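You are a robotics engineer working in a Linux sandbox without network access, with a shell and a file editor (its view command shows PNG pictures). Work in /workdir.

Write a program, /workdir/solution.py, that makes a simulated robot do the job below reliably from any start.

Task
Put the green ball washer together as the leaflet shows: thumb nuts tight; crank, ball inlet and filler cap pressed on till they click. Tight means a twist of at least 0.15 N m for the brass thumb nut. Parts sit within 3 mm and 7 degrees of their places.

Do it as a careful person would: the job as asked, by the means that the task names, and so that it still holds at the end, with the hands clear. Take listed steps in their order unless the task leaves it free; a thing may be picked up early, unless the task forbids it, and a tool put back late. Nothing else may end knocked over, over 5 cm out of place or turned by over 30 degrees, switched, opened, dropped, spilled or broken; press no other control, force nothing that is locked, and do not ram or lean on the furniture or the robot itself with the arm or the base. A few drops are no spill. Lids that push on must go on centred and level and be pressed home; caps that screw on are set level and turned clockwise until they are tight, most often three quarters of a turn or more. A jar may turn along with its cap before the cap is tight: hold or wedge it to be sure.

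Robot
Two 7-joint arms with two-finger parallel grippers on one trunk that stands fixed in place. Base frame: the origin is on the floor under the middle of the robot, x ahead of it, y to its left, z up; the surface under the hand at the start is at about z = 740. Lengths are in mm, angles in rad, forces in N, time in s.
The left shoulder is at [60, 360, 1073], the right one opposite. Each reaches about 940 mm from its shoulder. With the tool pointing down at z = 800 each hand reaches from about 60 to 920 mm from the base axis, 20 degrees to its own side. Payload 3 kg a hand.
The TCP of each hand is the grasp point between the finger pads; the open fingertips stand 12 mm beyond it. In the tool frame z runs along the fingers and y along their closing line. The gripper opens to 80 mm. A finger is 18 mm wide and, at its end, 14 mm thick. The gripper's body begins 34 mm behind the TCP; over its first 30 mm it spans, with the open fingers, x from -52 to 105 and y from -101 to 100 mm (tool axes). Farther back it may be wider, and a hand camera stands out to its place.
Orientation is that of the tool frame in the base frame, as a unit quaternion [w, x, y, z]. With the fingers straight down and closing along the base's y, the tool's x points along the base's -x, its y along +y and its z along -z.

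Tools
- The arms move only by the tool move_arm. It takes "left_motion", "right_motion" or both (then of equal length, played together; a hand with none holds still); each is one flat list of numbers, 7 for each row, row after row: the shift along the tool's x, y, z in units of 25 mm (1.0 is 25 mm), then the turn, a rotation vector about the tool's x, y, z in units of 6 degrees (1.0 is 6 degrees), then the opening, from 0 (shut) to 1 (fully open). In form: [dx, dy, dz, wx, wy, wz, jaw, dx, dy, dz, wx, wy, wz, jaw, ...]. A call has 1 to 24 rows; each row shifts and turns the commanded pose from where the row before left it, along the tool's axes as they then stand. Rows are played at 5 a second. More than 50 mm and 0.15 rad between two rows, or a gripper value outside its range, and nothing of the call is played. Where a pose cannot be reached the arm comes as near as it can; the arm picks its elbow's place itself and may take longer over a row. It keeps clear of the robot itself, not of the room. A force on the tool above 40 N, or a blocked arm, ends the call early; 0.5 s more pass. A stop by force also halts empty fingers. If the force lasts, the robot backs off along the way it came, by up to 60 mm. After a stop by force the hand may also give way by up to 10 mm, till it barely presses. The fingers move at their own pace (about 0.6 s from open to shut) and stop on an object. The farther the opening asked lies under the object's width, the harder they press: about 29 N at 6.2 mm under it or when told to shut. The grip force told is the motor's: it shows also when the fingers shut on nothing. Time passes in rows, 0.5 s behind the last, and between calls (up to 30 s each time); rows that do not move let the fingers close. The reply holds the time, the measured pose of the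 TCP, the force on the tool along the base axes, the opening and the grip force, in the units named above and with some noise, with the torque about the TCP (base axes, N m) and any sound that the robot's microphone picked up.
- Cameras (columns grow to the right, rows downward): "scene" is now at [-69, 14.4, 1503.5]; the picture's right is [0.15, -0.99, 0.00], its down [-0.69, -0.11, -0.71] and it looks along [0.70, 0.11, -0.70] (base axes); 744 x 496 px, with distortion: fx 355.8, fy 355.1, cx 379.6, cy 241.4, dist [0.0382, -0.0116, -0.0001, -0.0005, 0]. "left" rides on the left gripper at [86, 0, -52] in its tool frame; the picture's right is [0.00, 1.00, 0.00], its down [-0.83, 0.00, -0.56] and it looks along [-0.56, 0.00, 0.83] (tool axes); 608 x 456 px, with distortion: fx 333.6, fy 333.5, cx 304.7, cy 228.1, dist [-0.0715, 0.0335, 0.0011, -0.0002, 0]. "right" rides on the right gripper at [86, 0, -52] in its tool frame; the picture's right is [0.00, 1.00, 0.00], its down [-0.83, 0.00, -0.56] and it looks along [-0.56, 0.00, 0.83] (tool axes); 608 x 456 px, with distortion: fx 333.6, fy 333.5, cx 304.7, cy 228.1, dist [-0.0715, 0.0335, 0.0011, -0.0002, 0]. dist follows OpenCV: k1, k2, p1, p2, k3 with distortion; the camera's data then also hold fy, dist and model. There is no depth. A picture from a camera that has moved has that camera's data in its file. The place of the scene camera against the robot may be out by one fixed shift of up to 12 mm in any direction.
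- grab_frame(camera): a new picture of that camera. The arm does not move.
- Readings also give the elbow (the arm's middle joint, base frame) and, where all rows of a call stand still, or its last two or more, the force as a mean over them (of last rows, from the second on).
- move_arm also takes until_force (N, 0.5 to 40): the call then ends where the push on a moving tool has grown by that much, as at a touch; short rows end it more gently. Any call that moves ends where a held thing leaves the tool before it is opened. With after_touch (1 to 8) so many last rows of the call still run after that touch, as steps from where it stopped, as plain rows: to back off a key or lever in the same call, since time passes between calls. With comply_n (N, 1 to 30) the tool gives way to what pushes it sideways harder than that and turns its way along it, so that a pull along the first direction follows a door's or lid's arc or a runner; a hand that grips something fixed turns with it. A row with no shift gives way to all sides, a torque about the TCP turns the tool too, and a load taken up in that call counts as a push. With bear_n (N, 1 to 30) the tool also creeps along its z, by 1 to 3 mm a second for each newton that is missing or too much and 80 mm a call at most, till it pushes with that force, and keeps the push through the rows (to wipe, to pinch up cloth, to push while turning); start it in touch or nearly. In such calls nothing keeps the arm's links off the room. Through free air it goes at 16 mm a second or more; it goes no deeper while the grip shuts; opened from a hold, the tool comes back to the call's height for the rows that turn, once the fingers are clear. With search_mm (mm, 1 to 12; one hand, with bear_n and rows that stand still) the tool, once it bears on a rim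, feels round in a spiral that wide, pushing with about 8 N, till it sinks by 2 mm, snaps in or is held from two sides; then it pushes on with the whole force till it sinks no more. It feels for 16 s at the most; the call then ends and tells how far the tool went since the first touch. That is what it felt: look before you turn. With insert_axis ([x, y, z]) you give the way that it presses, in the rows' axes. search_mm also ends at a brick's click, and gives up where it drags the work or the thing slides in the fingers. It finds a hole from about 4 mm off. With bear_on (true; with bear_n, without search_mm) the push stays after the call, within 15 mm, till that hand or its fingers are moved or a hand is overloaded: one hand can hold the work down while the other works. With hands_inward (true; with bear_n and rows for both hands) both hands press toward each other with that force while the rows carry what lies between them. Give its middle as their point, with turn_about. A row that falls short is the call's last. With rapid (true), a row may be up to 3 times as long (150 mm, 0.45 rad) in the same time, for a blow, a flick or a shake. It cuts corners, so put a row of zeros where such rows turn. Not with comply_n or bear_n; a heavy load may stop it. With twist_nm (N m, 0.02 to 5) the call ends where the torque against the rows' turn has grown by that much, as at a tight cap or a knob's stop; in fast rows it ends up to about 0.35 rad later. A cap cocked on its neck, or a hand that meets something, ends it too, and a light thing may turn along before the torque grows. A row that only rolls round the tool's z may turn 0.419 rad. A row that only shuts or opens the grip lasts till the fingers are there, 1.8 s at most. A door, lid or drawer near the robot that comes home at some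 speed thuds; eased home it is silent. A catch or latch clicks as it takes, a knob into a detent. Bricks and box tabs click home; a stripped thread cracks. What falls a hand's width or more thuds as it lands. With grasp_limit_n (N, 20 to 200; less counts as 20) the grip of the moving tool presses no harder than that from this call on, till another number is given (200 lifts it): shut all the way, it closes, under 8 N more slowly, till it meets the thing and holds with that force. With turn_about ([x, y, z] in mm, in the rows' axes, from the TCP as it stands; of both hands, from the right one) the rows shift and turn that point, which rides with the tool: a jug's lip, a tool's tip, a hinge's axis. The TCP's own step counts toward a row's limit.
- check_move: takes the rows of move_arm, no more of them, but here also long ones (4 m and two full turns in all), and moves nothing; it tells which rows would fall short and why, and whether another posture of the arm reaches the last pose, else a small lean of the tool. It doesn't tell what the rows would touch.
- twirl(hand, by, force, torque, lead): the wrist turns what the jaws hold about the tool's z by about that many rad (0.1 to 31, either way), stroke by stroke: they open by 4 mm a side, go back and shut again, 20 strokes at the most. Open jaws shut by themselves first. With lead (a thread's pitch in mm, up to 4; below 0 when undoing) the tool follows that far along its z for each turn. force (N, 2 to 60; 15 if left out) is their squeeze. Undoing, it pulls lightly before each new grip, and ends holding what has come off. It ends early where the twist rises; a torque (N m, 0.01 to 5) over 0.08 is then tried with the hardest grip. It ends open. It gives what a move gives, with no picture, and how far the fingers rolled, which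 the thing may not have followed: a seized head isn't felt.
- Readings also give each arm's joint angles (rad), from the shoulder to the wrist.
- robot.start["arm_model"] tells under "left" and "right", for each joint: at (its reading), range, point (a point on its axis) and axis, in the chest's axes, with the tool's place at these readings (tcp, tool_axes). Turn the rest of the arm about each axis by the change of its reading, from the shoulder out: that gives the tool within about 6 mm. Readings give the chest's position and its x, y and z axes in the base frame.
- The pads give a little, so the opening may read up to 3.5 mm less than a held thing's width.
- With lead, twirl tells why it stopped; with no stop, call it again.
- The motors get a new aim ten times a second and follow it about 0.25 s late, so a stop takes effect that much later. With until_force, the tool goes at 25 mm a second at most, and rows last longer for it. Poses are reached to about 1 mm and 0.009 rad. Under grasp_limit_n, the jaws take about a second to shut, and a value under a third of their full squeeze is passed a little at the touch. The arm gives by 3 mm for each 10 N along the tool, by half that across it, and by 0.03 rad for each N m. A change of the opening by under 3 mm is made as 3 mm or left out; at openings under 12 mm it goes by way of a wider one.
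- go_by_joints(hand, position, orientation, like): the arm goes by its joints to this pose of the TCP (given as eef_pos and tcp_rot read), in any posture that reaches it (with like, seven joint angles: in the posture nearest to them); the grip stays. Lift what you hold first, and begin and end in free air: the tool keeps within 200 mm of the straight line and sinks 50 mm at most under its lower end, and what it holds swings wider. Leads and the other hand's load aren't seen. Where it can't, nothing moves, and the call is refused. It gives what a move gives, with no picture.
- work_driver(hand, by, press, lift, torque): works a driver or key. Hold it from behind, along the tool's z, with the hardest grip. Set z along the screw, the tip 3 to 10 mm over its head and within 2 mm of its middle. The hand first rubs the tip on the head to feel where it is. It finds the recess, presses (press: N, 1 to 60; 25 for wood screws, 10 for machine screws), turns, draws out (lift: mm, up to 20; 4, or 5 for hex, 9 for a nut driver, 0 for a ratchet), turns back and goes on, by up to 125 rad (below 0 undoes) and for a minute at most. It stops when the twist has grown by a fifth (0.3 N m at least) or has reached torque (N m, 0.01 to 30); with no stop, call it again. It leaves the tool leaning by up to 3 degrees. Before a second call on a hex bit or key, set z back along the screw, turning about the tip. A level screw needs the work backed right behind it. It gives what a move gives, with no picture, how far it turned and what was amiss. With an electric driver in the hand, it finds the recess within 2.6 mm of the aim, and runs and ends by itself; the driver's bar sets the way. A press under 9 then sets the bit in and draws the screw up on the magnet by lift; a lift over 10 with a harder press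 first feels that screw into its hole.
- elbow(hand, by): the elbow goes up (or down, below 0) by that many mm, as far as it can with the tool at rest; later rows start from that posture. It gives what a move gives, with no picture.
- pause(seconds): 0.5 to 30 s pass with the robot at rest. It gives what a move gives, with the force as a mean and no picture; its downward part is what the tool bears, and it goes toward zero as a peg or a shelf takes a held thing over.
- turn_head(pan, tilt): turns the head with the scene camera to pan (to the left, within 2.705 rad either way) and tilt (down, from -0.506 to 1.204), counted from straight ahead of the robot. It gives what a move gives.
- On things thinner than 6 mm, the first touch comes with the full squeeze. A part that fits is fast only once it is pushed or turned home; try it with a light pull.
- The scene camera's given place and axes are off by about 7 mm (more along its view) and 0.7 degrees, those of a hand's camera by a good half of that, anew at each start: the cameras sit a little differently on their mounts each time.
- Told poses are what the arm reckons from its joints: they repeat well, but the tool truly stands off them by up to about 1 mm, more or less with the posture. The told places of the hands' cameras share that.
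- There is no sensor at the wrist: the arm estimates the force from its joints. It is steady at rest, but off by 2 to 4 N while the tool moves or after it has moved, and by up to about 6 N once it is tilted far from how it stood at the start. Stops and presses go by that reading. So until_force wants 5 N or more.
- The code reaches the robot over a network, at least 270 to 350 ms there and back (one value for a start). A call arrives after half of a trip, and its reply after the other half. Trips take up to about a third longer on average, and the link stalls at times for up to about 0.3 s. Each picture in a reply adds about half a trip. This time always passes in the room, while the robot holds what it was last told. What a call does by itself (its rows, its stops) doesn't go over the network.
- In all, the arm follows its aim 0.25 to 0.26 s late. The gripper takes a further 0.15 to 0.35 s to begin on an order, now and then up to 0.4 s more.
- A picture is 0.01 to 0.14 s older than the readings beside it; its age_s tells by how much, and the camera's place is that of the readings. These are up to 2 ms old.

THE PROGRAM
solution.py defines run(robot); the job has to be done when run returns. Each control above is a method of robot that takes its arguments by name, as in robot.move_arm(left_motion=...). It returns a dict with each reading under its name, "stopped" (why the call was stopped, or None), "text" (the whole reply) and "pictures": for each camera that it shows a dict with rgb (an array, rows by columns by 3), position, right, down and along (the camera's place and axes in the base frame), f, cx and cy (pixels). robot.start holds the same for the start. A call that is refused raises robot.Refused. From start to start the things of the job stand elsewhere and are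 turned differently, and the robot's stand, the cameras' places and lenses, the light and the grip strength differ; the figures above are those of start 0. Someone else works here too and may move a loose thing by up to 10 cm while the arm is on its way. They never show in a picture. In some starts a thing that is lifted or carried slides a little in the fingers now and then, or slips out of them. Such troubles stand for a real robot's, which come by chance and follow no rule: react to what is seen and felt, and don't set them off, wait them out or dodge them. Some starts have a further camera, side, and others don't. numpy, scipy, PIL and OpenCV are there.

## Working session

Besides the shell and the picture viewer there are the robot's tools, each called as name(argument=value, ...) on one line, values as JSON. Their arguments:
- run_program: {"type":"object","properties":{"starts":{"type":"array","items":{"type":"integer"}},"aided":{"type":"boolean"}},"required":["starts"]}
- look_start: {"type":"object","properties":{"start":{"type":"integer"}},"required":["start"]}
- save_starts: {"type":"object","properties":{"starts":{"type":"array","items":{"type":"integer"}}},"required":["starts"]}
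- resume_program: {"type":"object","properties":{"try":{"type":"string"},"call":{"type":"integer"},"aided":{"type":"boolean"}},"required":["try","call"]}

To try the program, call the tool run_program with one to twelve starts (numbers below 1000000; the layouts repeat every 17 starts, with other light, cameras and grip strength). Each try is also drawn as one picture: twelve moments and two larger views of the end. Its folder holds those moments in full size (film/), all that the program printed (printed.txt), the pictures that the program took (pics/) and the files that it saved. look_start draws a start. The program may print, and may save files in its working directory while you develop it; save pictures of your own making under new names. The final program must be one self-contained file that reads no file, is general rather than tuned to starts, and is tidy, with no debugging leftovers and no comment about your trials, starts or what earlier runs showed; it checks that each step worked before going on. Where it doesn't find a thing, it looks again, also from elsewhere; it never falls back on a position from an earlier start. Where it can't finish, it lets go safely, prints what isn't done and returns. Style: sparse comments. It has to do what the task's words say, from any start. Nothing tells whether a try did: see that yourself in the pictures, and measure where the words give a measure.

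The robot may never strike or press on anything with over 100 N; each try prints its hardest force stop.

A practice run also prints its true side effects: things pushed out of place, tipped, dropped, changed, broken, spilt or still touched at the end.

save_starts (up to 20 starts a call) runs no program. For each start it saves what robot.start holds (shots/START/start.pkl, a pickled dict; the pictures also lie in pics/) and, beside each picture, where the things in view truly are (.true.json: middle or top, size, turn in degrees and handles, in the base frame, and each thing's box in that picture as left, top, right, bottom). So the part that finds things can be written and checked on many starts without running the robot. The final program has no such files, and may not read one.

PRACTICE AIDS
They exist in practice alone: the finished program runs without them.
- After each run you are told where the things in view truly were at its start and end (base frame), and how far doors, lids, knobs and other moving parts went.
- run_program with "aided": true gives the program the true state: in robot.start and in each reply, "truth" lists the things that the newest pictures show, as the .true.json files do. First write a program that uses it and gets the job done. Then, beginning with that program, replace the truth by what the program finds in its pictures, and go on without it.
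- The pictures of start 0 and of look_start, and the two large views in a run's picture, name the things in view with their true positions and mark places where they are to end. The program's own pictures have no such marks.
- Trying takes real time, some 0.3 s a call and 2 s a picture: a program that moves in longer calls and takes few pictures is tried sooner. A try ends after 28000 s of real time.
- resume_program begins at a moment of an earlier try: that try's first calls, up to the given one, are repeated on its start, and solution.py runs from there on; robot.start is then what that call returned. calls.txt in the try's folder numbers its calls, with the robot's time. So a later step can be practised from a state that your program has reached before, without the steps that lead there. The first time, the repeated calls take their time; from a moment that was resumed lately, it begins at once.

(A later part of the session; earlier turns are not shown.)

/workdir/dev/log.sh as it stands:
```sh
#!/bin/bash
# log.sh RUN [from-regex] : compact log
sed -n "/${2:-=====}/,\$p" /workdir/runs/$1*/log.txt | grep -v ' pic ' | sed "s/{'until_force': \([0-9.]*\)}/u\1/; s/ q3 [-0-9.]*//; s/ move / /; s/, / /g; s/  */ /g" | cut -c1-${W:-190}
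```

```bash
cd /workdir; cat dev/motion.py | head -60; W=150 dev/log.sh 031_start121 '===== far right' | head -75
```

```text
class Arm:
    def __init__(s,robot,name):
        s.r=robot; s.n=name; s.last=robot.start
        s.p=np.array(robot.start[name+'_eef_pos'],float); s.R=q2R(robot.start[name+'_tcp_rot']); s.jaw=robot.start[name+'_opening']/80
        s.jaw=min(1,s.jaw)
    def rows(s,p,R,step=45,turn=0.14,jaw=None):
        p=np.array(p,float); rv=Rot.from_matrix(s.R.T@R).as_rotvec()
        n=max(1,int(np.ceil(max(np.linalg.norm(p-s.p)/step,np.linalg.norm(rv)/turn))))
        out=[]; Rc=s.R; d=(p-s.p)/n; dR=Rot.from_rotvec(rv/n).as_matrix()
        if jaw is not None: s.jaw=jaw
        for i in range(n):
            out.append(list(Rc.T@d/25)+list(rv/n/np.radians(6))+[s.jaw]); Rc=Rc@dR
        s.p=p; s.R=R
        return out
    def go(s,p,R=None,step=45,turn=0.14,jaw=None,**kw):
        rows=s.rows(p,s.R if R is None else R,step,turn,jaw)
        for i in range(0,len(rows),24):
            o=s.r.move_arm(**{s.n+'_motion':[float(x) for r in rows[i:i+24] for x in r]},**kw)
        s.last=o
        e=np.array(o[s.n+'_eef_pos'])-s.p; er=Rot.from_matrix(q2R(o[s.n+'_tcp_rot'])@s.R.T).as_rotvec()
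        print(s.n,'t',o['t'],'to',np.round(s.p,1),'err',np.round(e,1),np.round(er,3),'F',o[s.n+'_wrist_force'],'open',o[s.n+'_opening'],o['stopped'],list(o['pictures']),o[s.n+'_joint angles'])
        return o
    def look(s,target,dist,R):
        camR=R@np.array([[0,1,0],[-.8275,0,-.5615],[-.5615,0,.8275]]).T
        c=np.array(target,float)-camR[:,2]*dist
        return s.go(c-R@np.array([86,0,-52.]),R)
CAMR=np.array([[0,1,0],[-.8275,0,-.5615],[-.5615,0,.8275]]).T
def viewpose(T,az,el,d):
    R=Rz(np.radians(az))@Ry(-np.radians(56-el))@DOWN
    return np.array(T,float)-(R@CAMR)[:,2]*d-R@np.array([86,0,-52.]),R
def scan(robot,A,K,views,zsafe=930):
    for T,az,el,d in views:
        p,R=viewpose(T,az,el,d)
        q=np.array(A.last[A.n+'_joint angles'])
        up0=np.r_[A.p[:2],max(A.p[2],zsafe)]; up1=np.r_[p[:2],max(p[2],zsafe)]
        ok=True; rv=Rot.from_matrix(A.R.T@R).as_rotvec()
        for f in np.linspace(0.1,1,8):
            q,e=K.ik(up0+(up1-up0)*f,A.R@Rot.from_rotvec(rv*f).as_matrix(),q); ok&=e<1
        q,e=K.ik(p,R,q); ok&=e<1
        if not ok: print('skip',T,az,el,d); continue
        rows=A.rows(up0,A.R)+A.rows(up1,R)+A.rows(p,R)
        for i in range(0,len(rows),24):
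            o=robot.move_arm(**{A.n+'_motion':[float(x) for r in rows[i:i+24] for x in r]})
        A.last=o
        e=np.array(o[A.n+'_eef_pos'])-A.p
        if np.linalg.norm(e)>3 or o['stopped']:
            print('off',e,o['stopped']); A.p=A.p+e; A.R=q2R(o[A.n+'_tcp_rot'])
        robot.pause(seconds=0.5)
        robot.grab_frame(camera=A.n); print('view',T,az,el,d)
===== far right thumb nut
PLAN far right thumb nut 0.3s cost 21.1 right w22 tool [637.5 -266.3 756.3 | 1.0 -8.0 15.0] -> [794.0 -14.0 861.6 | 2.1 -7.8 30.1]
 #532 1176s l n23 [429.9 469.7 1017.0] F[0.5 -0.7 -1.3] o27.7 g0.0 
 #533 1180s r n13 [638.1 -267.5 841.8] F[-1.9 0.9 -0.1] o34.0 g0.2 
 observe 0.1s nut0.4 
 #535 1182s r n1 [638.0 -266.1 841.2] F[-2.0 1.0 -0.6] o34.0 g0.1 
 #536 1186s r n18 [637.2 -266.7 756.4] F[-0.7 -0.3 -0.8] o34.0 g0.0 u10 
 #537 1188s r n1 [637.3 -266.9 756.5] F[-0.6 -0.5 -0.6] o19.8 g28.5 
 fit thumb nut [0.9 0.0 0.0 | 0.0 -0.3 0.0] share 0.89 like 0.89
 #539 1192s r n12 [637.4 -267.0 866.8] F[-0.5 0.0 -1.4] o19.8 g28.9 
 fit thumb nut [0.0 -0.1 0.0 | -0.0 -0.1 -0.0] share 0.89 like 0.89
 #541 1196s r n15 [792.1 -15.0 899.6] F[-1.4 0.4 -0.2] o19.8 g28.8 
 #542 1198s r n4 [792.2 -14.6 883.4] F[-1.0 0.3 -0.7] o19.8 g28.5 u12.0 
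 fit thumb nut [0.0 -0.1 0.0 | -0.0 -0.1 0.0] share 0.81 like 0.78
 SLID [-0.1 -0.1 0.0 | -0.0 0.2 0.0] 1.59 first 1.78
 washer [-0.65 -0.61 0.19] [0.44 0.77]
 #544 1200s r n2 [791.2 -14.9 876.6] F[-2.0 0.9 -1.1] o19.8 g29.5 
 #545 1201s r n3 [791.4 -15.1 876.8] F[-2.4 0.4 -1.2] o19.8 g29.6 
 #546 1202s r n3 [792.7 -15.2 877.3] F[-1.1 -0.5 -1.5] o19.8 g29.6 
 #547 1204s r n3 [791.5 -15.4 877.3] F[-0.7 0.2 -0.6] o19.8 g29.1 
 #548 1206s r n7 [792.3 -14.3 867.2] F[0.1 2.9 -0.2] o19.8 g29.1 u8 stopped in row 6 (right hand): TOUCH
 rise 0.0 left 5.5
 #549 1207s r n1 [792.2 -15.6 867.2] F[-0.5 0.2 -0.7] o27.7 g0.1 
 #550 1209s r n5 [792.3 -15.5 898.6] F[-0.7 -0.1 -0.9] o27.7 g0.1 
 washer [ 0.19 -0.12 0.07] [0.47 0.85]
 seated 1.57 [-0.3 0.5 5.5 | -0.0 -0.5 0.0] False
 #552 1215s r n24 [435.3 -462.1 1018.5] F[-0.3 -0.5 0.0] o27.7 g0.1 
 #553 1216s r n1 [429.7 -469.9 1021.0] F[0.3 0.5 -0.6] o27.7 g0.0 
 #554 1222s l n21 [794.1 -15.2 900.2] F[-1.0 0.3 -0.8] o31.7 g0.0 
 #555 1223s l n3 [794.2 -14.3 885.6] F[-0.6 -0.3 0.0] o31.7 g0.1 u12.0 
 washer [-0.19 -0.14 -0.14] [0. 0.86]
 #557 1225s l n4 [793.5 -14.5 868.4] F[-1.3 -1.5 0.1] o31.7 g0.1 u8 
 swing 70.0 -60.0
 #558 1227s l n5 [793.3 -14.5 868.7] F[0.0 -1.1 -1.1] o28.7 g0.1 {'rapid': True} 
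 #559 1230s l n8 [793.4 -13.7 867.9] F[2.6 1.3 -1.2] o19.8 g29.3 {'rapid': True} 
 #560 1233s l n8 [793.7 -13.8 869.1] F[0.3 0.2 -1.6] o29.7 g0.0 {'rapid': True} 
 #561 1236s l n8 [793.5 -13.8 868.3] F[1.3 1.9 -0.5] o19.8 g28.9 {'rapid': True} 
 #562 1238s l n8 [793.7 -14.8 868.0] F[-0.8 0.2 -1.0] o29.7 g0.0 {'rapid': True} 
 #563 1241s l n8 [793.2 -14.5 867.6] F[-1.0 -0.8 0.1] o19.8 g29.1 {'rapid': True} 
 #564 1245s l n8 [793.3 -14.8 867.7] F[-2.1 -1.2 -2.1] o29.7 g0.1 {'rapid': True} 
 #565 1248s l n8 [793.2 -15.0 867.6] F[3.0 -4.3 -0.7] o19.8 g28.9 {'rapid': True} 
 #566 1252s l n8 [793.7 -12.6 868.7] F[-0.8 0.3 0.3] o29.7 g0.1 {'rapid': True} 
 #567 1255s l n8 [793.3 -14.2 867.3] F[-0.8 -3.6 -0.1] o19.8 g29.0 {'rapid': True} 
 #568 1258s l n8 [793.5 -14.8 867.4] F[-1.9 -1.4 -0.1] o29.7 g0.0 {'rapid': True} 
 #569 1260s l n8 [793.3 -14.7 867.1] F[1.1 -2.7 -0.3] o19.8 g29.3 {'rapid': True} 
 #570 1264s l n8 [793.3 -13.8 867.7] F[0.0 -0.2 -1.2] o29.7 g0.1 {'rapid': True} 
 #571 1266s l n8 [793.1 -15.1 866.7] F[4.7 -4.7 -1.0] o19.8 g29.0 {'rapid': True} 
 #572 1270s l n8 [794.1 -14.0 867.7] F[-0.1 0.7 -0.5] o29.7 g0.0 {'rapid': True} 
 #573 1273s l n8 [793.3 -15.4 867.0] F[3.9 -5.6 0.3] o19.8 g29.0 {'rapid': True} 
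 #574 1276s l n8 [793.6 -13.5 868.0] F[-1.5 -0.5 -0.9] o29.7 g0.1 {'rapid': True} 
 #575 1280s l n8 [793.2 -14.9 867.8] F[3.9 -5.6 -1.2] o19.5 g29.2 {'rapid': True} 
 #576 1283s l n8 [793.8 -13.9 867.5] F[-0.2 -1.1 -2.1] o29.7 g0.0 {'rapid': True} 
 #577 1286s l n8 [793.0 -15.2 867.5] F[3.8 -5.5 -0.2] o19.5 g28.2 {'rapid': True} 
 #578 1289s l n8 [793.3 -14.3 867.7] F[-0.2 -1.4 -1.3] o29.4 g0.2 {'rapid': True} 
 #579 1292s l n8 [793.0 -15.3 867.3] F[2.5 -5.8 0.2] o19.5 g29.1 {'rapid': True} 
 #580 1295s l n8 [792.9 -14.5 867.9] F[0.8 -0.5 -1.7] o29.4 g0.1 {'rapid': True} 
 #581 1298s l n8 [792.7 -15.2 867.2] F[-2.0 -4.5 -1.2] o19.5 g29.5 {'rapid': True} 
 #582 1301s l n8 [793.5 -14.2 868.2] F[-2.1 0.1 -1.5] o30.4 g0.1 {'rapid': True} 
 #583 1304s l n8 [792.7 -16.1 867.3] F[1.4 -5.1 -0.1] o19.5 g29.4 {'rapid': True} 
 #584 1307s l n8 [793.6 -14.1 867.9] F[0.1 -0.3 -0.4] o30.4 g0.0 {'rapid': True} 
 #585 1310s l n8 [792.6 -16.0 866.7] F[1.3 -5.5 -1.0] o19.5 g29.6 {'rapid': True} 
 #586 1314s l n8 [793.9 -13.5 866.9] F[-0.8 -0.2 -1.3] o30.4 g0.0 {'rapid': True} 
 #587 1316s l n8 [792.4 -16.7 867.9] F[3.5 -6.1 -0.3] o19.5 g29.0 {'rapid': True} 
 #588 1320s l n8 [793.5 -13.6 866.4] F[-0.3 -1.2 -2.6] o30.4 g0.0 {'rapid': True} 
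 #589 1322s l n5 [793.5 -15.7 867.1] F[2.0 -6.2 0.5] o19.5 g29.5 {'rapid': True} 
 #590 1325s l n5 [793.8 -14.1 868.6] F[-0.4 -0.2 -0.6] o30.4 g0.1 {'rapid': True} 
 #591 1327s l n1 [793.7 -13.9 867.8] F[-0.9 1.1 -1.5] o20.5 g29.4 {'rapid': True} 
 M 0.07 20.5
 #592 1328s l n1 [793.9 -14.1 867.7] F[2.6 1.0 -0.5] o20.5 g29.3 {'rapid': True} 
 M -0.06 20.5
 #593 1329s l n1 [794.0 -14.4 867.7] F[4.2 -0.9 -1.3] o20.5 g28.5 {'rapid': True} 
 M 0.05 20.5
 #594 1330s l n1 [794.2 -14.8 868.0] F[2.9 -0.5 -1.4] o20.5 g29.2 {'rapid': True} 
 M 0.16 20.5
 #595 1331s l n1 [794.2 -15.1 868.0] F[5.2 -1.1 -2.1] o20.5 g29.2 {'rapid': True} 
```

```bash
cd /workdir; cp runs/031_start122/film.png v/a.png; W=170 dev/log.sh 031_start122 '===== lid' | head -60
```

```text
===== lid
PLAN lid 0.1s cost 0.6 left w70.6 tool [653.9 237.1 760.9 | 0.0 -0.0 3.8] -> [725.2 50.9 860.7 | -0.0 -0.0 -0.1]
 #202 458s r n24 [436.5 -462.9 1017.5] F[1.3 1.7 0.5] o25.4 g0.1 
 #203 459s r n1 [430.1 -469.8 1020.9] F[2.1 1.1 -0.3] o25.4 g0.0 
 #204 463s l n15 [653.8 237.0 842.6] F[-1.1 -0.4 -0.6] o80.0 g0.1 
 spot lid [638.8 235.9 753.4] up [0 0 1] yaw 4 0.73+0.49 vis 0.91 range 166 next [0 0 1] 0.73+0.46
 observe 0.7s +lid LOST lid [647.93 236.69 753.45]
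 #206 465s l n2 [645.4 236.4 842.2] F[-0.7 0.3 -0.6] o80.0 g0.1 
 #207 469s l n17 [645.2 236.2 760.8] F[-1.4 0.1 0.7] o80.0 g0.1 u10 
 #208 471s l n1 [645.1 236.1 760.7] F[-0.9 0.0 1.7] o69.9 g37.7 
 fit lid [0.1 -0.0 -0.0 | -0.0 -0.3 -0.0] share 0.48 like 0.89
 #210 475s l n12 [645.0 236.4 866.6] F[-1.5 0.8 -4.2] o69.9 g38.0 
 fit lid [0.1 -0.1 -0.0 | -0.0 0.1 -0.1] share 0.46 like 0.88
 #212 479s l n12 [725.3 50.5 900.2] F[-2.2 0.6 -4.3] o69.9 g37.9 
 #213 480s l n3 [725.2 50.7 887.7] F[-1.0 1.3 -1.9] o69.9 g38.5 u12.0 
 fit lid [-0.1 -0.0 -0.0 | 0.0 -0.0 -0.0] share 0.47 like 0.94
 washer [0. 0. 0.] [0.]
 #215 483s l n8 [679.9 48.3 1040.2] F[-0.1 1.1 -4.1] o69.9 g37.4 
 #217 486s l n7 [725.1 51.0 900.1] F[-0.6 -0.8 -1.0] o69.9 g38.1 
 #218 488s l n3 [725.4 51.1 887.6] F[0.3 1.2 -1.0] o69.9 g38.4 u12.0 
 fit lid [-0.1 0.0 -0.0 | -0.0 -0.0 -0.1] share 0.49 like 0.94
 washer [0. 0. 0.] [0.]
 #220 491s l n8 [680.1 48.5 1039.6] F[-2.2 0.6 -2.0] o69.9 g38.4 
 #222 494s l n7 [725.8 51.0 901.0] F[-2.6 -1.0 -0.5] o69.9 g38.4 
 #223 495s l n3 [725.8 50.6 887.5] F[-1.8 -1.4 -0.9] o69.9 g38.1 u12.0 
 fit lid [-1.2 -0.0 -0.0 | -0.1 -0.5 -0.1] share 0.49 like 0.90
 SLID [0.5 0.1 -3.9 | 0.1 -0.0 0.1] 1.42 first 1.37
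 washer [0. 0. 0.] [0.]
 #225 499s l n8 [680.6 49.4 1039.6] F[-0.8 1.1 -2.3] o69.9 g38.0 
 #227 502s l n7 [724.7 51.2 901.1] F[-3.2 0.1 -0.7] o69.9 g38.0 
 #228 503s l n2 [724.5 50.7 891.0] F[-1.0 1.9 -0.5] o69.9 g37.9 u12.0 
 #229 504s l n2 [724.7 50.8 884.1] F[-0.2 1.7 -1.1] o69.9 g38.1 
 #230 506s l n8 [726.0 50.0 880.2] F[0.6 1.4 -0.7] o69.9 g38.1 u8 stopped in row 4 (left hand): TOUCH
 rise 0.0 left 15.8
 #231 523s l n3 [722.9 53.1 877.6] F[-3.7 -2.3 2.9] o69.9 g38.4 {'bear_n': 8 'search_mm': 3 'insert_axis': [-0.005984876463124824 -0.00023613326824767507 0.99998206258652
 SEARCHED [-2.09 2.21 13.22]
 #232 525s l n7 [723.2 53.5 877.5] F[-3.5 -0.9 0.9] o69.9 g38.0 u8 stopped in row 4 (left hand): TOUCH
 #233 526s l n3 [723.7 54.4 891.6] F[-2.0 -1.0 -2.2] o69.9 g38.0 
 fit lid [-0.3 0.1 0.0 | 0.0 -0.2 0.1] share 0.36 like 0.93
 washer [0. 0. 0.] [0.]
 #235 529s l n8 [680.8 49.0 1039.3] F[0.0 0.7 -3.2] o69.9 g38.3 
 #237 532s l n7 [725.0 51.0 901.5] F[-1.5 0.1 0.3] o69.9 g38.2 
 #238 534s l n2 [725.2 50.9 891.2] F[-2.4 1.1 -2.7] o69.9 g37.8 u12.0 
 fit lid [-0.1 -0.1 -0.0 | -0.1 -0.1 0.1] share 0.35 like 0.93
 washer [0. 0. 0.] [0.]
 #240 537s l n8 [679.9 49.1 1040.8] F[-0.6 -1.0 -4.1] o69.9 g38.0 
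 #242 540s l n7 [725.4 51.1 900.8] F[-0.8 1.2 -0.8] o69.9 g37.8 
 #243 541s l n2 [725.4 50.7 890.4] F[-0.7 -1.5 -0.1] o69.9 g38.2 u12.0 
 fit lid [-0.1 -0.1 -0.0 | 0.0 0.2 0.1] share 0.34 like 0.92
 washer [0. 0. 0.] [0.]
 #245 544s l n8 [680.4 49.2 1039.7] F[-1.3 0.1 -1.9] o69.9 g37.6 
 #247 547s l n7 [725.3 50.0 901.2] F[-2.7 0.0 -0.8] o69.9 g38.2 
 #248 548s l n2 [725.6 51.9 891.0] F[-0.5 -2.3 -1.5] o69.9 g38.0 u12.0 
 #249 549s l n2 [725.6 51.2 883.9] F[-0.5 -1.5 -2.0] o69.9 g38.0 
 #250 551s l n8 [726.4 51.2 877.7] F[-2.2 -0.5 1.2] o69.9 g37.7 u8 stopped in row 4 (left hand): TOUCH
 rise 0.0 left 13.3
 #251 569s l n3 [723.6 50.9 876.2] F[-0.6 -2.9 6.4] o69.9 g37.9 {'bear_n': 8 'search_mm': 4 'insert_axis': [-0.008583624090969718 -0.0008320538453666026 0.999962813850529
 SEARCHED [-1.86 -0.13 11.83]
 #252 570s l n6 [723.3 51.3 876.2] F[-2.5 0.4 3.5] o69.9 g37.8 u8 stopped in row 3 (left hand): TOUCH
 #253 572s l n4 [724.0 51.8 891.3] F[-1.8 -0.3 -2.5] o69.9 g37.6 
```

View /workdir/v/a.png

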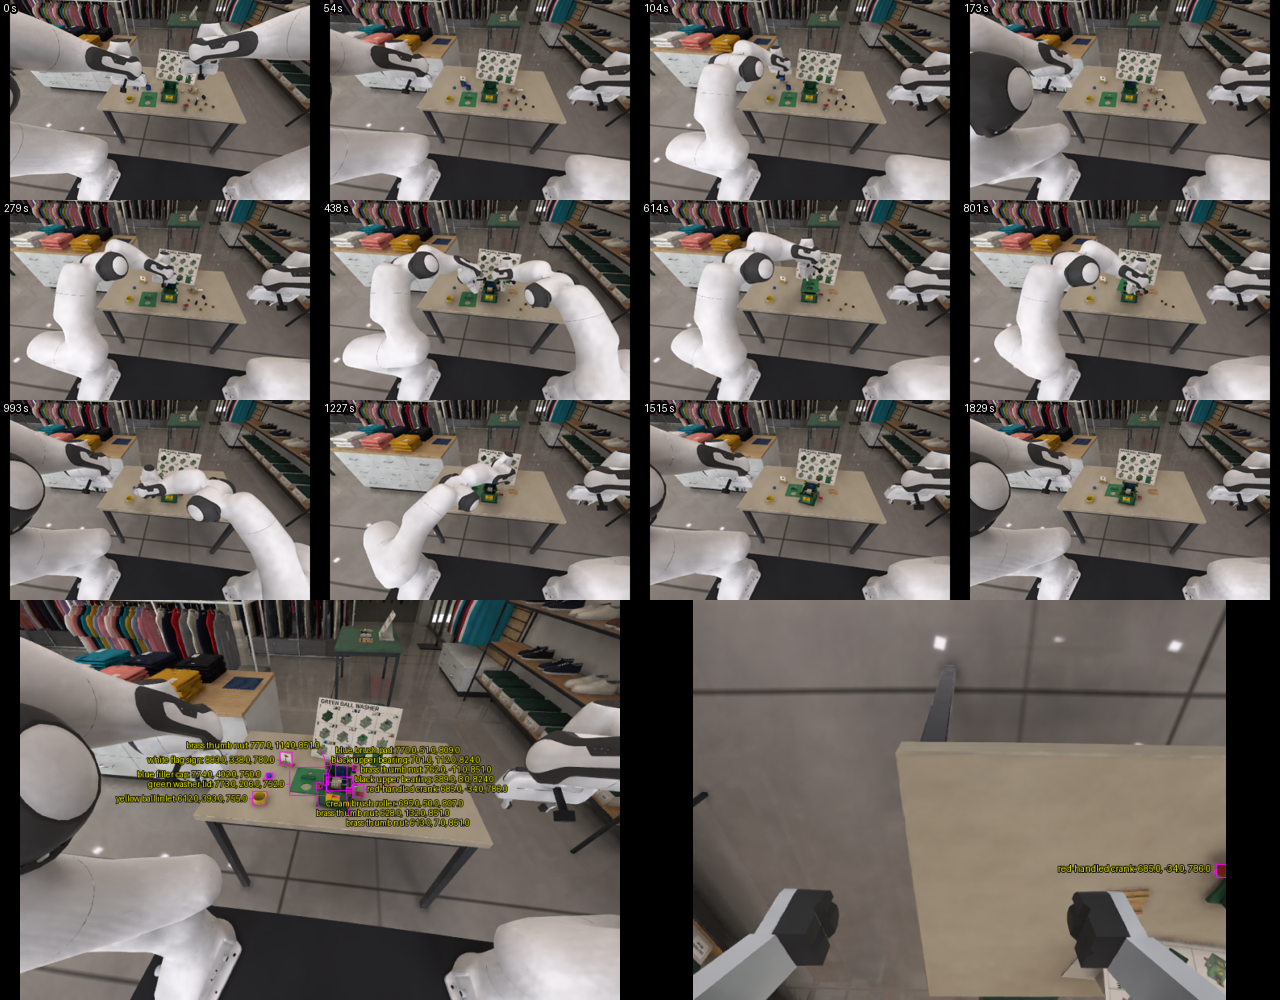

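```bash
cd /workdir; cat dev/show.py; grep -n "lid" runs/031_start1{18,20,21,24,26,27}/log.txt | grep -E "spot|observe|fit lid" | cut -c10-170 | head -70
```

```text
"""show.py RUN call[w|c] ... : overlays of the fits made in those pictures (w whole picture, c colour classes)"""
exec(open('/workdir/dev/lib.py').read())
KINDS={k.name:k for k in list(globals().values()) if isinstance(k,Kind)}
def load_run(run):
    d=glob.glob(f'/workdir/runs/{run}*')[0]
    pics,fits=pickle.load(open(d+'/fits.pkl','rb'))
    files=[f[:-4] for f in sorted(glob.glob(d+'/pics/*.png'),key=lambda f:int(f.split('/')[-1].split('_')[0])) if not f.split('/')[-1].startswith('000')]
    return dict(zip(pics[::-1],files[::-1])),fits
def view_of(files,fits,no):
    v=loadv(files[no],False); v.name=str(no); v.no=no
    for n,k,T,tag,bl in fits:
        if n==no: v.blockers=[(k2,KINDS[k2].solid if k2 in KINDS else FINGER,B) for k2,B in bl]; break
    return v
if __name__=='__main__':
    files,fits=load_run(sys.argv[1]); ims=[]; n=len(sys.argv)-2; size=760 if n<=2 else 600 if n<=6 else 420
    for a in sys.argv[2:]:
        no=int(a.rstrip('wcnl')); v=view_of(files,fits,no)
        mine=[f for f in fits if f[0]==no]
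        if 'l' in a: mine=mine[-1:]
        if 'c' in a: ims.append(cv2.resize(PAL[v.colours][::-1,::-1],None,fx=size/608,fy=size/608,interpolation=cv2.INTER_NEAREST)); continue
        pts=[]
        for _,k,T,tag,bl in mine:
            v.blockers=[(k2,KINDS[k2].solid if k2 in KINDS else FINGER,B) for k2,B in bl]
            q=apply(T,KINDS[k].solid.seen_edges(inv(T)[:3,3])[0]); pts.append(v.project(q[v.shows(q,'me')]))
        uv=np.concatenate(pts) if pts else np.zeros((0,2))
        lo,hi=(np.zeros(2),v.size*1.) if 'w' in a or not len(uv) else (uv.min(0)-25,uv.max(0)+25)
        k=size/(hi-lo).max()
        im=cv2.warpAffine(bright(v),np.array([[-k,0,hi[0]*k],[0,-k,hi[1]*k]]),tuple(((hi-lo)*k).astype(int)),flags=cv2.INTER_CUBIC)
        if 'n' not in a:
            for p in uv: cv2.circle(im,tuple(np.round((hi-p)*k*16).astype(int)),8 if k<2 else 13,(0,0,255),-1,cv2.LINE_AA,4)
        cv2.putText(im,a+' '+' '.join(f[3] for f in mine[-2:]),(3,14),0,.5,(0,255,255),1); ims.append(im)
    mont(ims,min(n,2 if n in (2,4) else 3 if n<=9 else 4),'/workdir/v/a.png')
start118/log.txt:83:     spot lid [698.4 223.9 753.1] up [0 0 1] yaw 7 0.86+0.97 vis 0.99 range 312 next [0 0 1] 0.86+0.60
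start118/log.txt:89:     observe 1.3s +lid +sign +ball inlet +brush pad +filler cap 
start118/log.txt:94:     observe 0.5s lid0.6 sign0.7 cap0.7 +brush pad +brush pad 
start118/log.txt:386:     spot lid [698.  223.7 753.1] up [0 0 1] yaw 7 0.81+0.91 vis 0.94 range 161 next [0 0 1] 0.81+0.56
start118/log.txt:387:     observe 0.8s +lid 
start118/log.txt:392:     fit lid [-1.3 0.3 -0.0 | 0.0 0.0 0.2] share 0.61 like 0.89
start118/log.txt:395:     fit lid [0.0 0.1 -0.0 | -0.0 -0.0 0.0] share 0.60 like 0.89
start118/log.txt:399:     fit lid [-0.0 0.1 -0.0 | -0.0 -0.0 -0.0] share 0.60 like 0.93
start118/log.txt:406:     fit lid [0.0 0.0 -0.0 | 0.0 0.0 -0.0] share 0.60 like 0.93
start118/log.txt:413:     fit lid [0.0 0.0 -0.0 | -0.0 0.0 0.0] share 0.56 like 0.94
start120/log.txt:89:     spot lid [693.9 253.2 752.9] up [0 0 1] yaw -2 0.87+0.94 vis 1.00 range 303 next [0 0 1] 0.87+0.66
start120/log.txt:95:     observe 1.1s +lid +sign +ball inlet +brush pad +filler cap 
start120/log.txt:100:     observe 0.5s lid0.8 sign1.4 cap1.0 +brush pad 
start120/log.txt:408:     spot lid [684.8 252.8 752.9] up [0 0 1] yaw -2 0.69+0.50 vis 0.90 range 155 next [0 0 1] 0.60+0.46
start120/log.txt:409:     observe 0.9s cap0.7 +lid LOST lid [694.39 252.61 752.9 ]
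start120/log.txt:414:     fit lid [-1.1 -0.1 -0.0 | -0.2 -0.6 -0.1] share 0.44 like 0.87
start120/log.txt:417:     fit lid [0.1 0.0 -0.0 | -0.1 0.1 -0.1] share 0.42 like 0.87
start120/log.txt:421:     fit lid [0.0 0.0 -0.0 | -0.0 -0.0 -0.1] share 0.44 like 0.94
start120/log.txt:428:     fit lid [0.0 0.0 -0.0 | -0.0 0.0 -0.0] share 0.46 like 0.94
start120/log.txt:435:     fit lid [0.1 -0.0 -0.0 | 0.0 0.0 0.0] share 0.48 like 0.94
start120/log.txt:451:     fit lid [0.2 0.1 -0.0 | 0.2 0.0 0.1] share 0.46 like 0.94
start120/log.txt:458:     fit lid [0.0 -0.1 -0.0 | 0.1 -0.0 0.1] share 0.47 like 0.94
start120/log.txt:465:     fit lid [-0.0 -0.0 -0.0 | 0.0 -0.1 0.1] share 0.48 like 0.94
start120/log.txt:482:     fit lid [0.2 0.2 -0.0 | 0.2 0.4 0.0] share 0.51 like 0.94
start120/log.txt:489:     fit lid [0.0 0.0 -0.0 | -0.0 0.1 -0.0] share 0.53 like 0.94
start120/log.txt:496:     fit lid [-0.1 0.0 -0.0 | -0.0 0.0 0.0] share 0.50 like 0.94
start120/log.txt:520:     spot lid [693.6 252.  752.9] up [0 0 1] yaw -2 0.86+0.91 vis 1.00 range 172 next [0 0 1] 0.86+0.66
start120/log.txt:521:     observe 0.5s cap0.7 +lid LOST lid [684.84 252.76 752.9 ]
start120/log.txt:526:     fit lid [-0.6 0.0 -0.0 | -0.0 -0.1 0.1] share 0.77 like 0.87
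start120/log.txt:529:     fit lid [0.1 0.0 -0.0 | -0.0 0.1 0.0] share 0.75 like 0.87
start120/log.txt:533:     fit lid [0.0 0.1 -0.0 | -0.0 -0.0 0.0] share 0.79 like 0.93
start120/log.txt:540:     fit lid [0.0 -0.0 -0.0 | 0.0 0.0 -0.0] share 0.80 like 0.93
start120/log.txt:547:     fit lid [0.0 0.0 -0.0 | -0.0 0.0 -0.0] share 0.79 like 0.92
start121/log.txt:88:     spot lid [647.  236.2 753.1] up [0 0 1] yaw -4 0.87+0.93 vis 1.00 range 283 next [0 0 1] 0.87+0.69
start121/log.txt:94:     observe 1.1s +lid +ball inlet +brush pad +brush pad +filler cap 
start121/log.txt:105:     observe 0.1s lid0.9 
start121/log.txt:450:     spot lid [642.  236.5 753.1] up [0 0 1] yaw -3 0.73+0.56 vis 0.91 range 159 next [0 0 1] 0.73+0.45
start121/log.txt:451:     observe 0.8s cap0.7 +lid 
start121/log.txt:456:     fit lid [-0.5 -0.4 -0.0 | -0.2 -0.5 -0.2] share 0.40 like 0.90
start121/log.txt:462:     spot lid [647.6 238.8 753.1] up [0 0 1] yaw -4 0.87+0.90 vis 1.00 range 262 next [0 0 1] 0.87+0.68
start121/log.txt:463:     observe 0.3s inle0.3 +lid 
start121/log.txt:467:     spot lid [647.6 238.7 753.1] up [0 0 1] yaw -4 0.80+0.87 vis 0.94 range 162 next [0 0 1] 0.80+0.59
start121/log.txt:468:     observe 0.9s cap0.5 +lid 
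start121/log.txt:473:     fit lid [-0.7 -0.0 -0.0 | 0.0 0.1 -0.1] share 0.77 like 0.90
start121/log.txt:479:     spot lid [647.2 238.3 753.1] up [0 0 1] yaw -3 0.87+0.91 vis 1.00 range 259 next [0 0 1] 0.87+0.66
start121/log.txt:480:     observe 0.3s inle0.1 +lid 
start121/log.txt:484:     spot lid [642.6 238.6 753.1] up [0 0 1] yaw -3 0.73+0.55 vis 0.91 range 160 next [0 0 1] 0.71+0.50
start121/log.txt:485:     observe 0.9s cap0.0 +lid 
start121/log.txt:490:     fit lid [-0.0 -0.0 -0.0 | -0.1 -0.8 0.1] share 0.45 like 0.90
start121/log.txt:493:     fit lid [0.1 -0.0 -0.0 | -0.0 -0.1 0.0] share 0.47 like 0.90
start121/log.txt:497:     fit lid [-0.2 0.0 -0.0 | 0.1 0.1 0.0] share 0.42 like 0.94
start121/log.txt:504:     fit lid [0.1 0.0 -0.0 | 0.0 -0.0 0.1] share 0.43 like 0.94
start121/log.txt:511:     fit lid [-1.3 -0.2 0.0 | 0.3 0.4 -0.1] share 0.56 like 0.90
start121/log.txt:527:     fit lid [-0.5 0.1 -0.0 | 0.0 -0.8 0.2] share 0.48 like 0.94
start121/log.txt:534:     fit lid [-0.1 0.0 -0.0 | -0.0 0.1 0.2] share 0.51 like 0.94
start121/log.txt:541:     fit lid [0.0 -0.0 -0.0 | 0.0 -0.0 0.0] share 0.50 like 0.95
start121/log.txt:558:     fit lid [1.1 -0.0 0.0 | 0.2 0.7 -0.2] share 0.54 like 0.95
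start121/log.txt:566:     fit lid [0.0 -0.1 0.0 | 0.0 0.1 -0.0] share 0.53 like 0.93
start121/log.txt:573:     fit lid [-0.1 -0.0 0.0 | 0.0 0.0 0.0] share 0.53 like 0.93
start124/log.txt:105:     spot lid [626.1 217.1 753.3] up [0 0 1] yaw 4 0.87+0.97 vis 1.00 range 281 next [0 0 1] 0.87+0.64
start124/log.txt:111:     observe 0.9s +lid +ball inlet +brush pad +brush pad +filler cap 
start124/log.txt:475:     spot lid [625.3 224.6 753.3] up [0 0 1] yaw 4 0.78+0.37 vis 1.00 range 151 next [0 0 1] 0.80+0.15
start124/log.txt:476:     observe 0.9s +lid LOST lid [626.11 217.13 753.29]
start124/log.txt:481:     fit lid [-0.0 -0.7 -0.0 | 0.8 0.0 0.0] share 0.31 like 0.85
start124/log.txt:484:     fit lid [0.0 -0.0 -0.0 | 0.1 -0.0 0.1] share 0.27 like 0.86
start124/log.txt:488:     fit lid [0.0 0.0 -0.0 | -0.0 0.1 0.1] share 0.31 like 0.94
start124/log.txt:499:     fit lid [-0.1 -0.2 -0.0 | 0.4 0.2 0.0] share 0.39 like 0.93
start124/log.txt:503:     fit lid [-0.0 -0.8 -0.0 | -0.0 -0.0 -0.1] share 0.44 like 0.93
start126/log.txt:92:     spot lid [689.7 331.6 753.5] up [0 0 1] yaw -2 0.86+0.95 vis 0.99 range 305 next [0 0 1] 0.86+0.61
start126/log.txt:98:     observe 0.9s +lid +sign +ball inlet +brush pad +brush pad +filler cap 
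```

```bash
cd /workdir; W=190 dev/log.sh 031_start122 '===== far right' | grep -v "^ M" | sed -n '52,75p'; grep -n "40 N\|force on the tool" runs/031_start122/log.txt runs/031_start126/log.txt | cut -c1-330
```

```text
 #521 1242s l n8 [792.3 -14.8 868.9] F[2.2 -3.9 -0.2] o19.3 g38.2 {'rapid': True} 
 #522 1245s l n8 [792.3 -13.6 869.8] F[-2.1 0.6 1.9] o30.4 g0.1 {'rapid': True} 
 #523 1248s l n8 [792.3 -14.8 869.7] F[-2.6 -3.1 1.5] o19.3 g37.9 {'rapid': True} 
 #524 1252s l n8 [792.4 -13.0 869.1] F[-1.0 1.9 0.9] o30.4 g0.1 {'rapid': True} 
 #525 1254s l n8 [792.0 -15.8 869.1] F[3.5 -6.6 -0.3] o19.3 g37.5 {'rapid': True} 
 #526 1258s l n8 [792.2 -12.7 869.2] F[-0.2 0.3 2.1] o30.4 g0.1 {'rapid': True} 
 #527 1260s l n8 [792.1 -15.1 869.6] F[1.1 -4.4 0.6] o19.3 g37.7 {'rapid': True} 
 #528 1264s l n8 [793.0 -13.1 870.4] F[0.8 1.1 2.7] o30.4 g0.0 {'rapid': True} 
 #529 1266s l n8 [792.1 -16.2 869.4] F[4.8 -8.1 0.1] o19.3 g38.0 {'rapid': True} 
 #530 1270s l n8 [792.3 -13.3 869.1] F[-2.2 1.2 -0.5] o30.2 g0.0 {'rapid': True} 
 #531 1273s l n8 [791.9 -15.4 869.4] F[0.7 -4.7 1.6] o19.3 g38.0 {'rapid': True} 
 #532 1276s l n8 [793.0 -13.6 869.0] F[-0.3 1.6 0.5] o30.4 g0.1 {'rapid': True} 
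 #533 1279s l n8 [791.6 -16.2 869.2] F[3.0 -8.5 1.0] o19.3 g37.5 {'rapid': True} 
 #534 1283s l n8 [792.5 -13.3 869.5] F[-1.6 -0.4 0.6] o30.2 g0.1 {'rapid': True} 
 #535 1286s l n8 [791.6 -16.3 869.4] F[2.6 -7.9 0.7] o19.3 g38.4 {'rapid': True} 
 #536 1289s l n8 [792.7 -12.7 869.2] F[-2.4 0.5 4.4] o30.2 g0.0 {'rapid': True} 
 #537 1292s l n8 [791.4 -16.6 869.3] F[2.6 -8.1 0.3] o19.1 g38.0 {'rapid': True} 
 #538 1296s l n8 [792.4 -13.3 869.4] F[-2.2 1.5 -0.4] o30.2 g0.0 {'rapid': True} 
 #539 1298s l n7 [792.1 -16.2 869.4] F[-1.6 -6.2 0.1] o19.1 g37.8 {'rapid': True} 
 #540 1301s l n7 [792.2 -13.3 869.2] F[-1.0 -0.4 1.8] o30.2 g0.1 {'rapid': True} 
 #541 1303s l n1 [792.3 -13.3 871.8] F[-1.4 2.7 5.9] o0.0 g28.6 {'rapid': True} 
 #542 1304s l n1 [792.4 -13.4 871.8] F[-4.4 1.9 6.0] o0.0 g28.4 {'rapid': True} 
 #543 1305s l n1 [792.5 -13.7 871.8] F[-1.0 -1.9 4.1] o0.0 g28.5 {'rapid': True} 
 #544 1306s l n1 [792.6 -13.8 871.9] F[-2.4 -1.2 6.7] o0.0 g28.8 {'rapid': True} 
runs/031_start122/log.txt:543:  #322 724s move l n3 [646.1, -8.2, 868.6] F[-1.2, 1.3, 0.9]  o19.7 g38.3 q3 0.5 {'bear_n': 8, 'search_mm': 4, 'insert_axis': [-0.01963784976930972, -0.00034080566629036973, 0.9998071007489081]} the left tool went since the first touch: [0.3, 5.0, -5.1] stopped in row 3 (left hand): the force on the
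runs/031_start126/log.txt:604:  #376 880s move l n13 [641.0, 218.7, 858.0] F[-0.1, -0.5, -1.7]  o30.0 g0.0 q3 0.4 {'rapid': True} stopped in row 11 (left hand): the force on the tool passed its limit at 40 N (the readings are from after the stop); the commanded pose is now the measured one
```

```bash
cd /workdir; W=170 dev/log.sh 031_start127 '===== near left' | sed -n '1,22p'; echo ...; W=170 dev/log.sh 031_start127 '===== far left' | sed -n '1,32p'
```

```text
===== near left thumb nut
PLAN near left thumb nut 0.7s cost 2.6 left w22 tool [547.9 -146.1 755.9 | -0.0 -0.0 -45.0] -> [644.5 113.1 860.7 | -0.0 -0.0 -30.0]
 #282 610s r n23 [429.7 -468.2 1019.8] F[-2.4 2.2 0.4] o27.8 g0.1 
 #283 615s l n22 [548.5 -145.2 841.5] F[0.1 -1.0 -0.9] o34.0 g0.0 
 observe 0.1s nut1.0 
 #285 616s l n1 [547.7 -145.3 841.7] F[0.0 -1.9 -1.5] o34.0 g0.1 
 #286 621s l n18 [548.0 -145.1 754.8] F[0.3 -0.2 -0.5] o34.0 g0.0 u10 
 #287 622s l n1 [548.1 -145.0 755.0] F[0.2 -0.2 -0.7] o20.0 g33.6 
 fit thumb nut [-0.1 -0.1 -0.0 | 0.0 0.0 -0.0] share 0.77 like 0.88
 #289 625s l n12 [547.8 -145.0 803.2] F[0.6 0.0 -0.4] o0.0 g25.9 stopped in row 7 (left hand): the held thing left the tool; the commanded pose is now the measured one
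Trouble: the thumb nut slipped out of the fingers.
 #290 627s l n5 [547.2 -144.6 833.1] F[-0.3 0.3 -0.2] o0.0 g26.0 
 #291 632s l n24 [441.1 413.4 1005.3] F[1.1 -0.6 -0.7] o0.0 g26.4 
 #292 634s l n3 [430.2 469.5 1021.6] F[-0.7 0.1 -0.6] o0.0 g26.5 
 #293 637s r n13 [513.6 -142.3 918.1] F[-2.8 0.2 -0.9] o79.9 g0.0 
 spot thumb nut [ 548.2 -147.8 746.9] up [0 0 1] yaw -0 0.72+0.86 vis 1.00 range 265 next [-1 0 0] 0.73+0.52
 observe 0.1s nut0.0 +thumb nut 
PLAN near left thumb nut 0.7s cost 2.6 left w22 tool [548.2 -147.8 755.9 | -0.0 -0.0 -45.0] -> [644.5 113.1 860.7 | -0.0 -0.0 -30.0]
 #295 643s r n17 [430.5 -470.1 1020.5] F[-1.4 -0.1 1.5] o79.9 g0.0 
 #296 648s l n22 [549.0 -147.1 840.7] F[0.8 -0.4 0.0] o34.0 g0.1 
 spot thumb nut [ 548.6 -147.5 746.9] up [0 0 1] yaw -0 0.83+0.90 vis 1.00 range 172 next [-1 0 0] 0.76+0.61
 observe 0.2s +thumb nut 
...
===== far left thumb nut
PLAN far left thumb nut 0.4s cost 21.2 left w22 tool [579.4 -280.5 758.1 | -6.3 -15.2 -44.7] -> [794.5 112.7 862.9 | -2.1 -15.9 -14.8]
 #339 759s l n14 [579.1 -280.5 883.8] F[0.1 -0.8 -1.9] o34.0 g0.0 
 #340 762s l n9 [579.9 -280.4 840.6] F[0.2 -1.8 -1.3] o34.0 g0.1 u12.0 
 observe 0.1s nut0.4 nut0.7 
 #342 763s l n1 [579.1 -280.5 840.7] F[0.2 -0.7 -1.5] o34.0 g0.1 
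 #343 767s l n17 [578.9 -280.3 757.2] F[-0.6 -0.1 -2.0] o34.0 g0.0 u10 
 #344 769s l n1 [579.0 -280.3 757.3] F[-0.7 -0.3 -2.2] o20.0 g33.5 
 fit thumb nut [-0.3 -0.1 -0.0 | 0.0 -0.1 0.0] share 0.81 like 0.87
 #346 772s l n12 [578.7 -280.0 865.8] F[-2.2 0.3 -0.9] o19.6 g34.2 
 fit thumb nut [-0.1 0.0 -0.0 | 0.0 -0.1 -0.0] share 0.81 like 0.83
 #348 776s l n20 [677.5 -101.6 900.5] F[1.3 -0.7 -1.4] o0.0 g26.6 heard: thud stopped in row 12 (left hand): the held thing left the tool; the commanded pose is now the m
Trouble: the thumb nut slipped out of the fingers.
 #349 778s l n5 [677.1 -101.8 929.9] F[0.3 -0.1 -2.1] o0.0 g26.6 
 #350 784s l n24 [452.9 416.9 1012.8] F[-0.7 -0.8 -1.0] o0.0 g26.1 
 #351 786s l n3 [430.2 469.8 1020.4] F[1.1 -0.6 -0.2] o0.0 g26.8 
 #352 789s r n15 [644.2 -100.0 918.6] F[-2.1 1.6 -0.7] o79.9 g0.0 
 spot thumb nut [643.6 -13.8 851.7] up [0 0 1] yaw -0 0.91+0.85 vis 0.96 range 178 next [-1 0 0] 0.89+0.72
 observe 0.5s nut0.0 +thumb nut 
PLAN far left thumb nut 0.9s cost 5.1 left w22 tool [643.6 -13.8 860.7 | -0.0 -0.0 -30.0] -> [794.5 112.7 860.7 | -0.0 -0.0 -14.9]
 #354 796s r n21 [430.4 -469.8 1021.0] F[-2.3 -0.1 0.1] o79.9 g0.1 
 #355 801s l n18 [643.8 -14.0 904.2] F[0.5 0.3 0.6] o34.0 g0.1 
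 observe 0.1s nut1.0 
 #357 802s l n1 [643.4 -12.6 904.3] F[0.1 0.9 -0.9] o34.0 g0.0 
 #358 805s l n9 [643.9 -13.2 860.7] F[1.7 0.4 -0.6] o34.0 g0.2 u10 
 #359 807s l n1 [643.9 -13.2 860.7] F[1.7 0.6 -0.3] o20.0 g34.1 
 fit thumb nut [0.0 -0.0 0.0 | 0.0 0.0 -0.0] share 0.77 like 0.77
 #361 809s l n10 [643.7 -12.6 892.5] F[1.7 -0.8 0.0] o0.0 g26.2 stopped in row 6 (left hand): the held thing left the tool; the commanded pose is now the measured one
Trouble: the thumb nut slipped out of the fingers.
 #362 811s l n5 [644.0 -12.8 922.7] F[0.9 -0.1 -1.4] o0.0 g26.5 
 #363 816s l n23 [429.1 470.1 1020.2] F[2.4 -0.5 -0.4] o0.0 g26.7 
 #364 820s r n17 [611.3 -11.1 918.6] F[-2.1 -0.3 1.0] o79.9 g0.1 
```

```bash
cd /workdir; W=170 dev/log.sh 031_start124 '===== near right' | sed -n '1,50p'
```

```text
===== near right thumb nut
PLAN near right thumb nut 0.9s cost 2.5 right w22 tool [646.3 -170.9 755.8 | 0.0 -0.0 15.0] -> [646.6 -14.2 860.6 | 0.0 -0.0 30.3]
 #290 720s l n23 [431.0 470.9 1021.8] F[-0.7 0.0 -1.4] o19.7 g0.1 
 #291 724s r n14 [646.4 -170.9 841.3] F[-0.4 -1.7 0.6] o33.6 g0.1 
 observe 0.1s nut5.0 nut1.6 
 #293 725s r n1 [644.5 -170.8 841.5] F[0.0 -1.5 2.9] o33.6 g0.0 
 #294 730s r n18 [644.2 -170.9 755.3] F[1.1 -0.6 0.6] o33.6 g0.0 u10 
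 #295 732s r n1 [644.2 -170.9 755.4] F[1.7 -0.7 0.9] o19.7 g30.9 
 fit thumb nut [0.2 0.0 -0.0 | -0.0 -0.0 -0.0] share 0.22 like 0.71
 #297 735s r n12 [644.4 -170.9 865.7] F[0.5 -0.4 1.1] o19.7 g30.6 
 fit thumb nut [1.0 0.0 -0.0 | -0.0 -0.0 -0.0] share 0.35 like 0.71
 SLID [-0.0 0.3 -2.9 | -0.0 4.3 0.0] 1.42 first 0.92
 #299 739s r n11 [645.2 -15.0 901.2] F[2.3 0.0 0.9] o19.7 g30.9 
 #300 741s r n4 [645.3 -15.6 884.8] F[2.0 -0.4 -0.3] o19.7 g31.4 u12.0 
 fit thumb nut [0.0 0.2 -0.0 | 0.0 -0.1 0.0] share 0.68 like 0.88
 washer [-2.15 1.16 -0.69] [0.49 0.28]
 #302 743s r n2 [643.6 -14.7 878.1] F[2.6 -1.1 0.7] o19.7 g31.0 
 #303 744s r n3 [643.8 -13.4 878.3] F[0.4 -0.5 0.7] o19.7 g31.0 
 #304 746s r n3 [643.8 -14.5 878.0] F[1.5 0.6 0.9] o19.7 g30.9 
 #305 747s r n3 [642.9 -13.8 877.9] F[2.9 -1.5 0.7] o19.7 g31.3 
 #306 749s r n7 [642.9 -13.6 871.4] F[2.3 -0.1 0.2] o19.7 g30.6 u8 stopped in row 6 (right hand): TOUCH
 rise 0.0 left 8.4
 #307 751s r n1 [643.0 -13.6 871.4] F[2.5 -0.2 -0.1] o27.6 g0.0 
 #308 753s r n5 [643.0 -14.4 899.7] F[2.2 -0.6 1.7] o27.6 g0.0 
 washer [ 0.11 -0.01 -0.03] [0.59 0.31]
 seated 0.93 [-0.0 -0.2 8.0 | -0.0 -0.1 0.0] False
 #310 756s r n7 [643.4 -17.4 958.5] F[2.3 -0.3 0.8] o27.6 g0.1 
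 washer [-1. -0.53 0.2 ] [0.55 0.4 ]
 seated 0.59 [0.2 0.1 14.1 | 0.0 -0.0 -0.0] False
 #312 759s r n10 [647.6 -17.1 958.3] F[1.3 0.8 -0.7] o27.6 g0.1 
 washer [ 0.26 -1.79 -0.31] [0.58 0.3 ]
 seated 0.54 [0.1 -0.0 12.9 | -0.0 -0.1 -0.0] False
 #314 764s r n18 [638.6 -16.5 958.6] F[1.1 0.3 1.5] o27.6 g0.1 
 washer [0.01 0.04 0.3 ] [0.38 0.24]
 seated 0.4 [-0.0 0.1 -1.9 | -0.0 0.0 -0.0] False
Trouble: the near right thumb nut is not in its seat.
 #316 768s r n10 [609.5 -19.8 921.0] F[2.5 0.4 -0.1] o79.9 g0.1 
 spot thumb nut [646.7 -7. 856.6] up [-1 0 0] yaw 46 0.82+0.61 vis 0.89 range 174 next [-1 0 0] 0.83+0.54
 observe 0.5s nut0.0 nut0.0 +thumb nut 
Trouble: there is no way to bring the thumb nut to its seat.
Trouble: there is no way to bring the thumb nut to its seat.
Trouble: there is no way to bring the thumb nut to its seat.
Trouble: there is no way to bring the thumb nut to its seat.
Trouble: there is no way to bring the thumb nut to its seat.
Trouble: there is no way to bring the thumb nut to its seat.
Trouble: there is no way to bring the thumb nut to its seat.
Trouble: there is no way to bring the thumb nut to its seat.
Trouble: there is no way to bring the thumb nut to its seat.
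Trouble: there is no way to bring the thumb nut to its seat.
Trouble: there is no way to bring the thumb nut to its seat.
```

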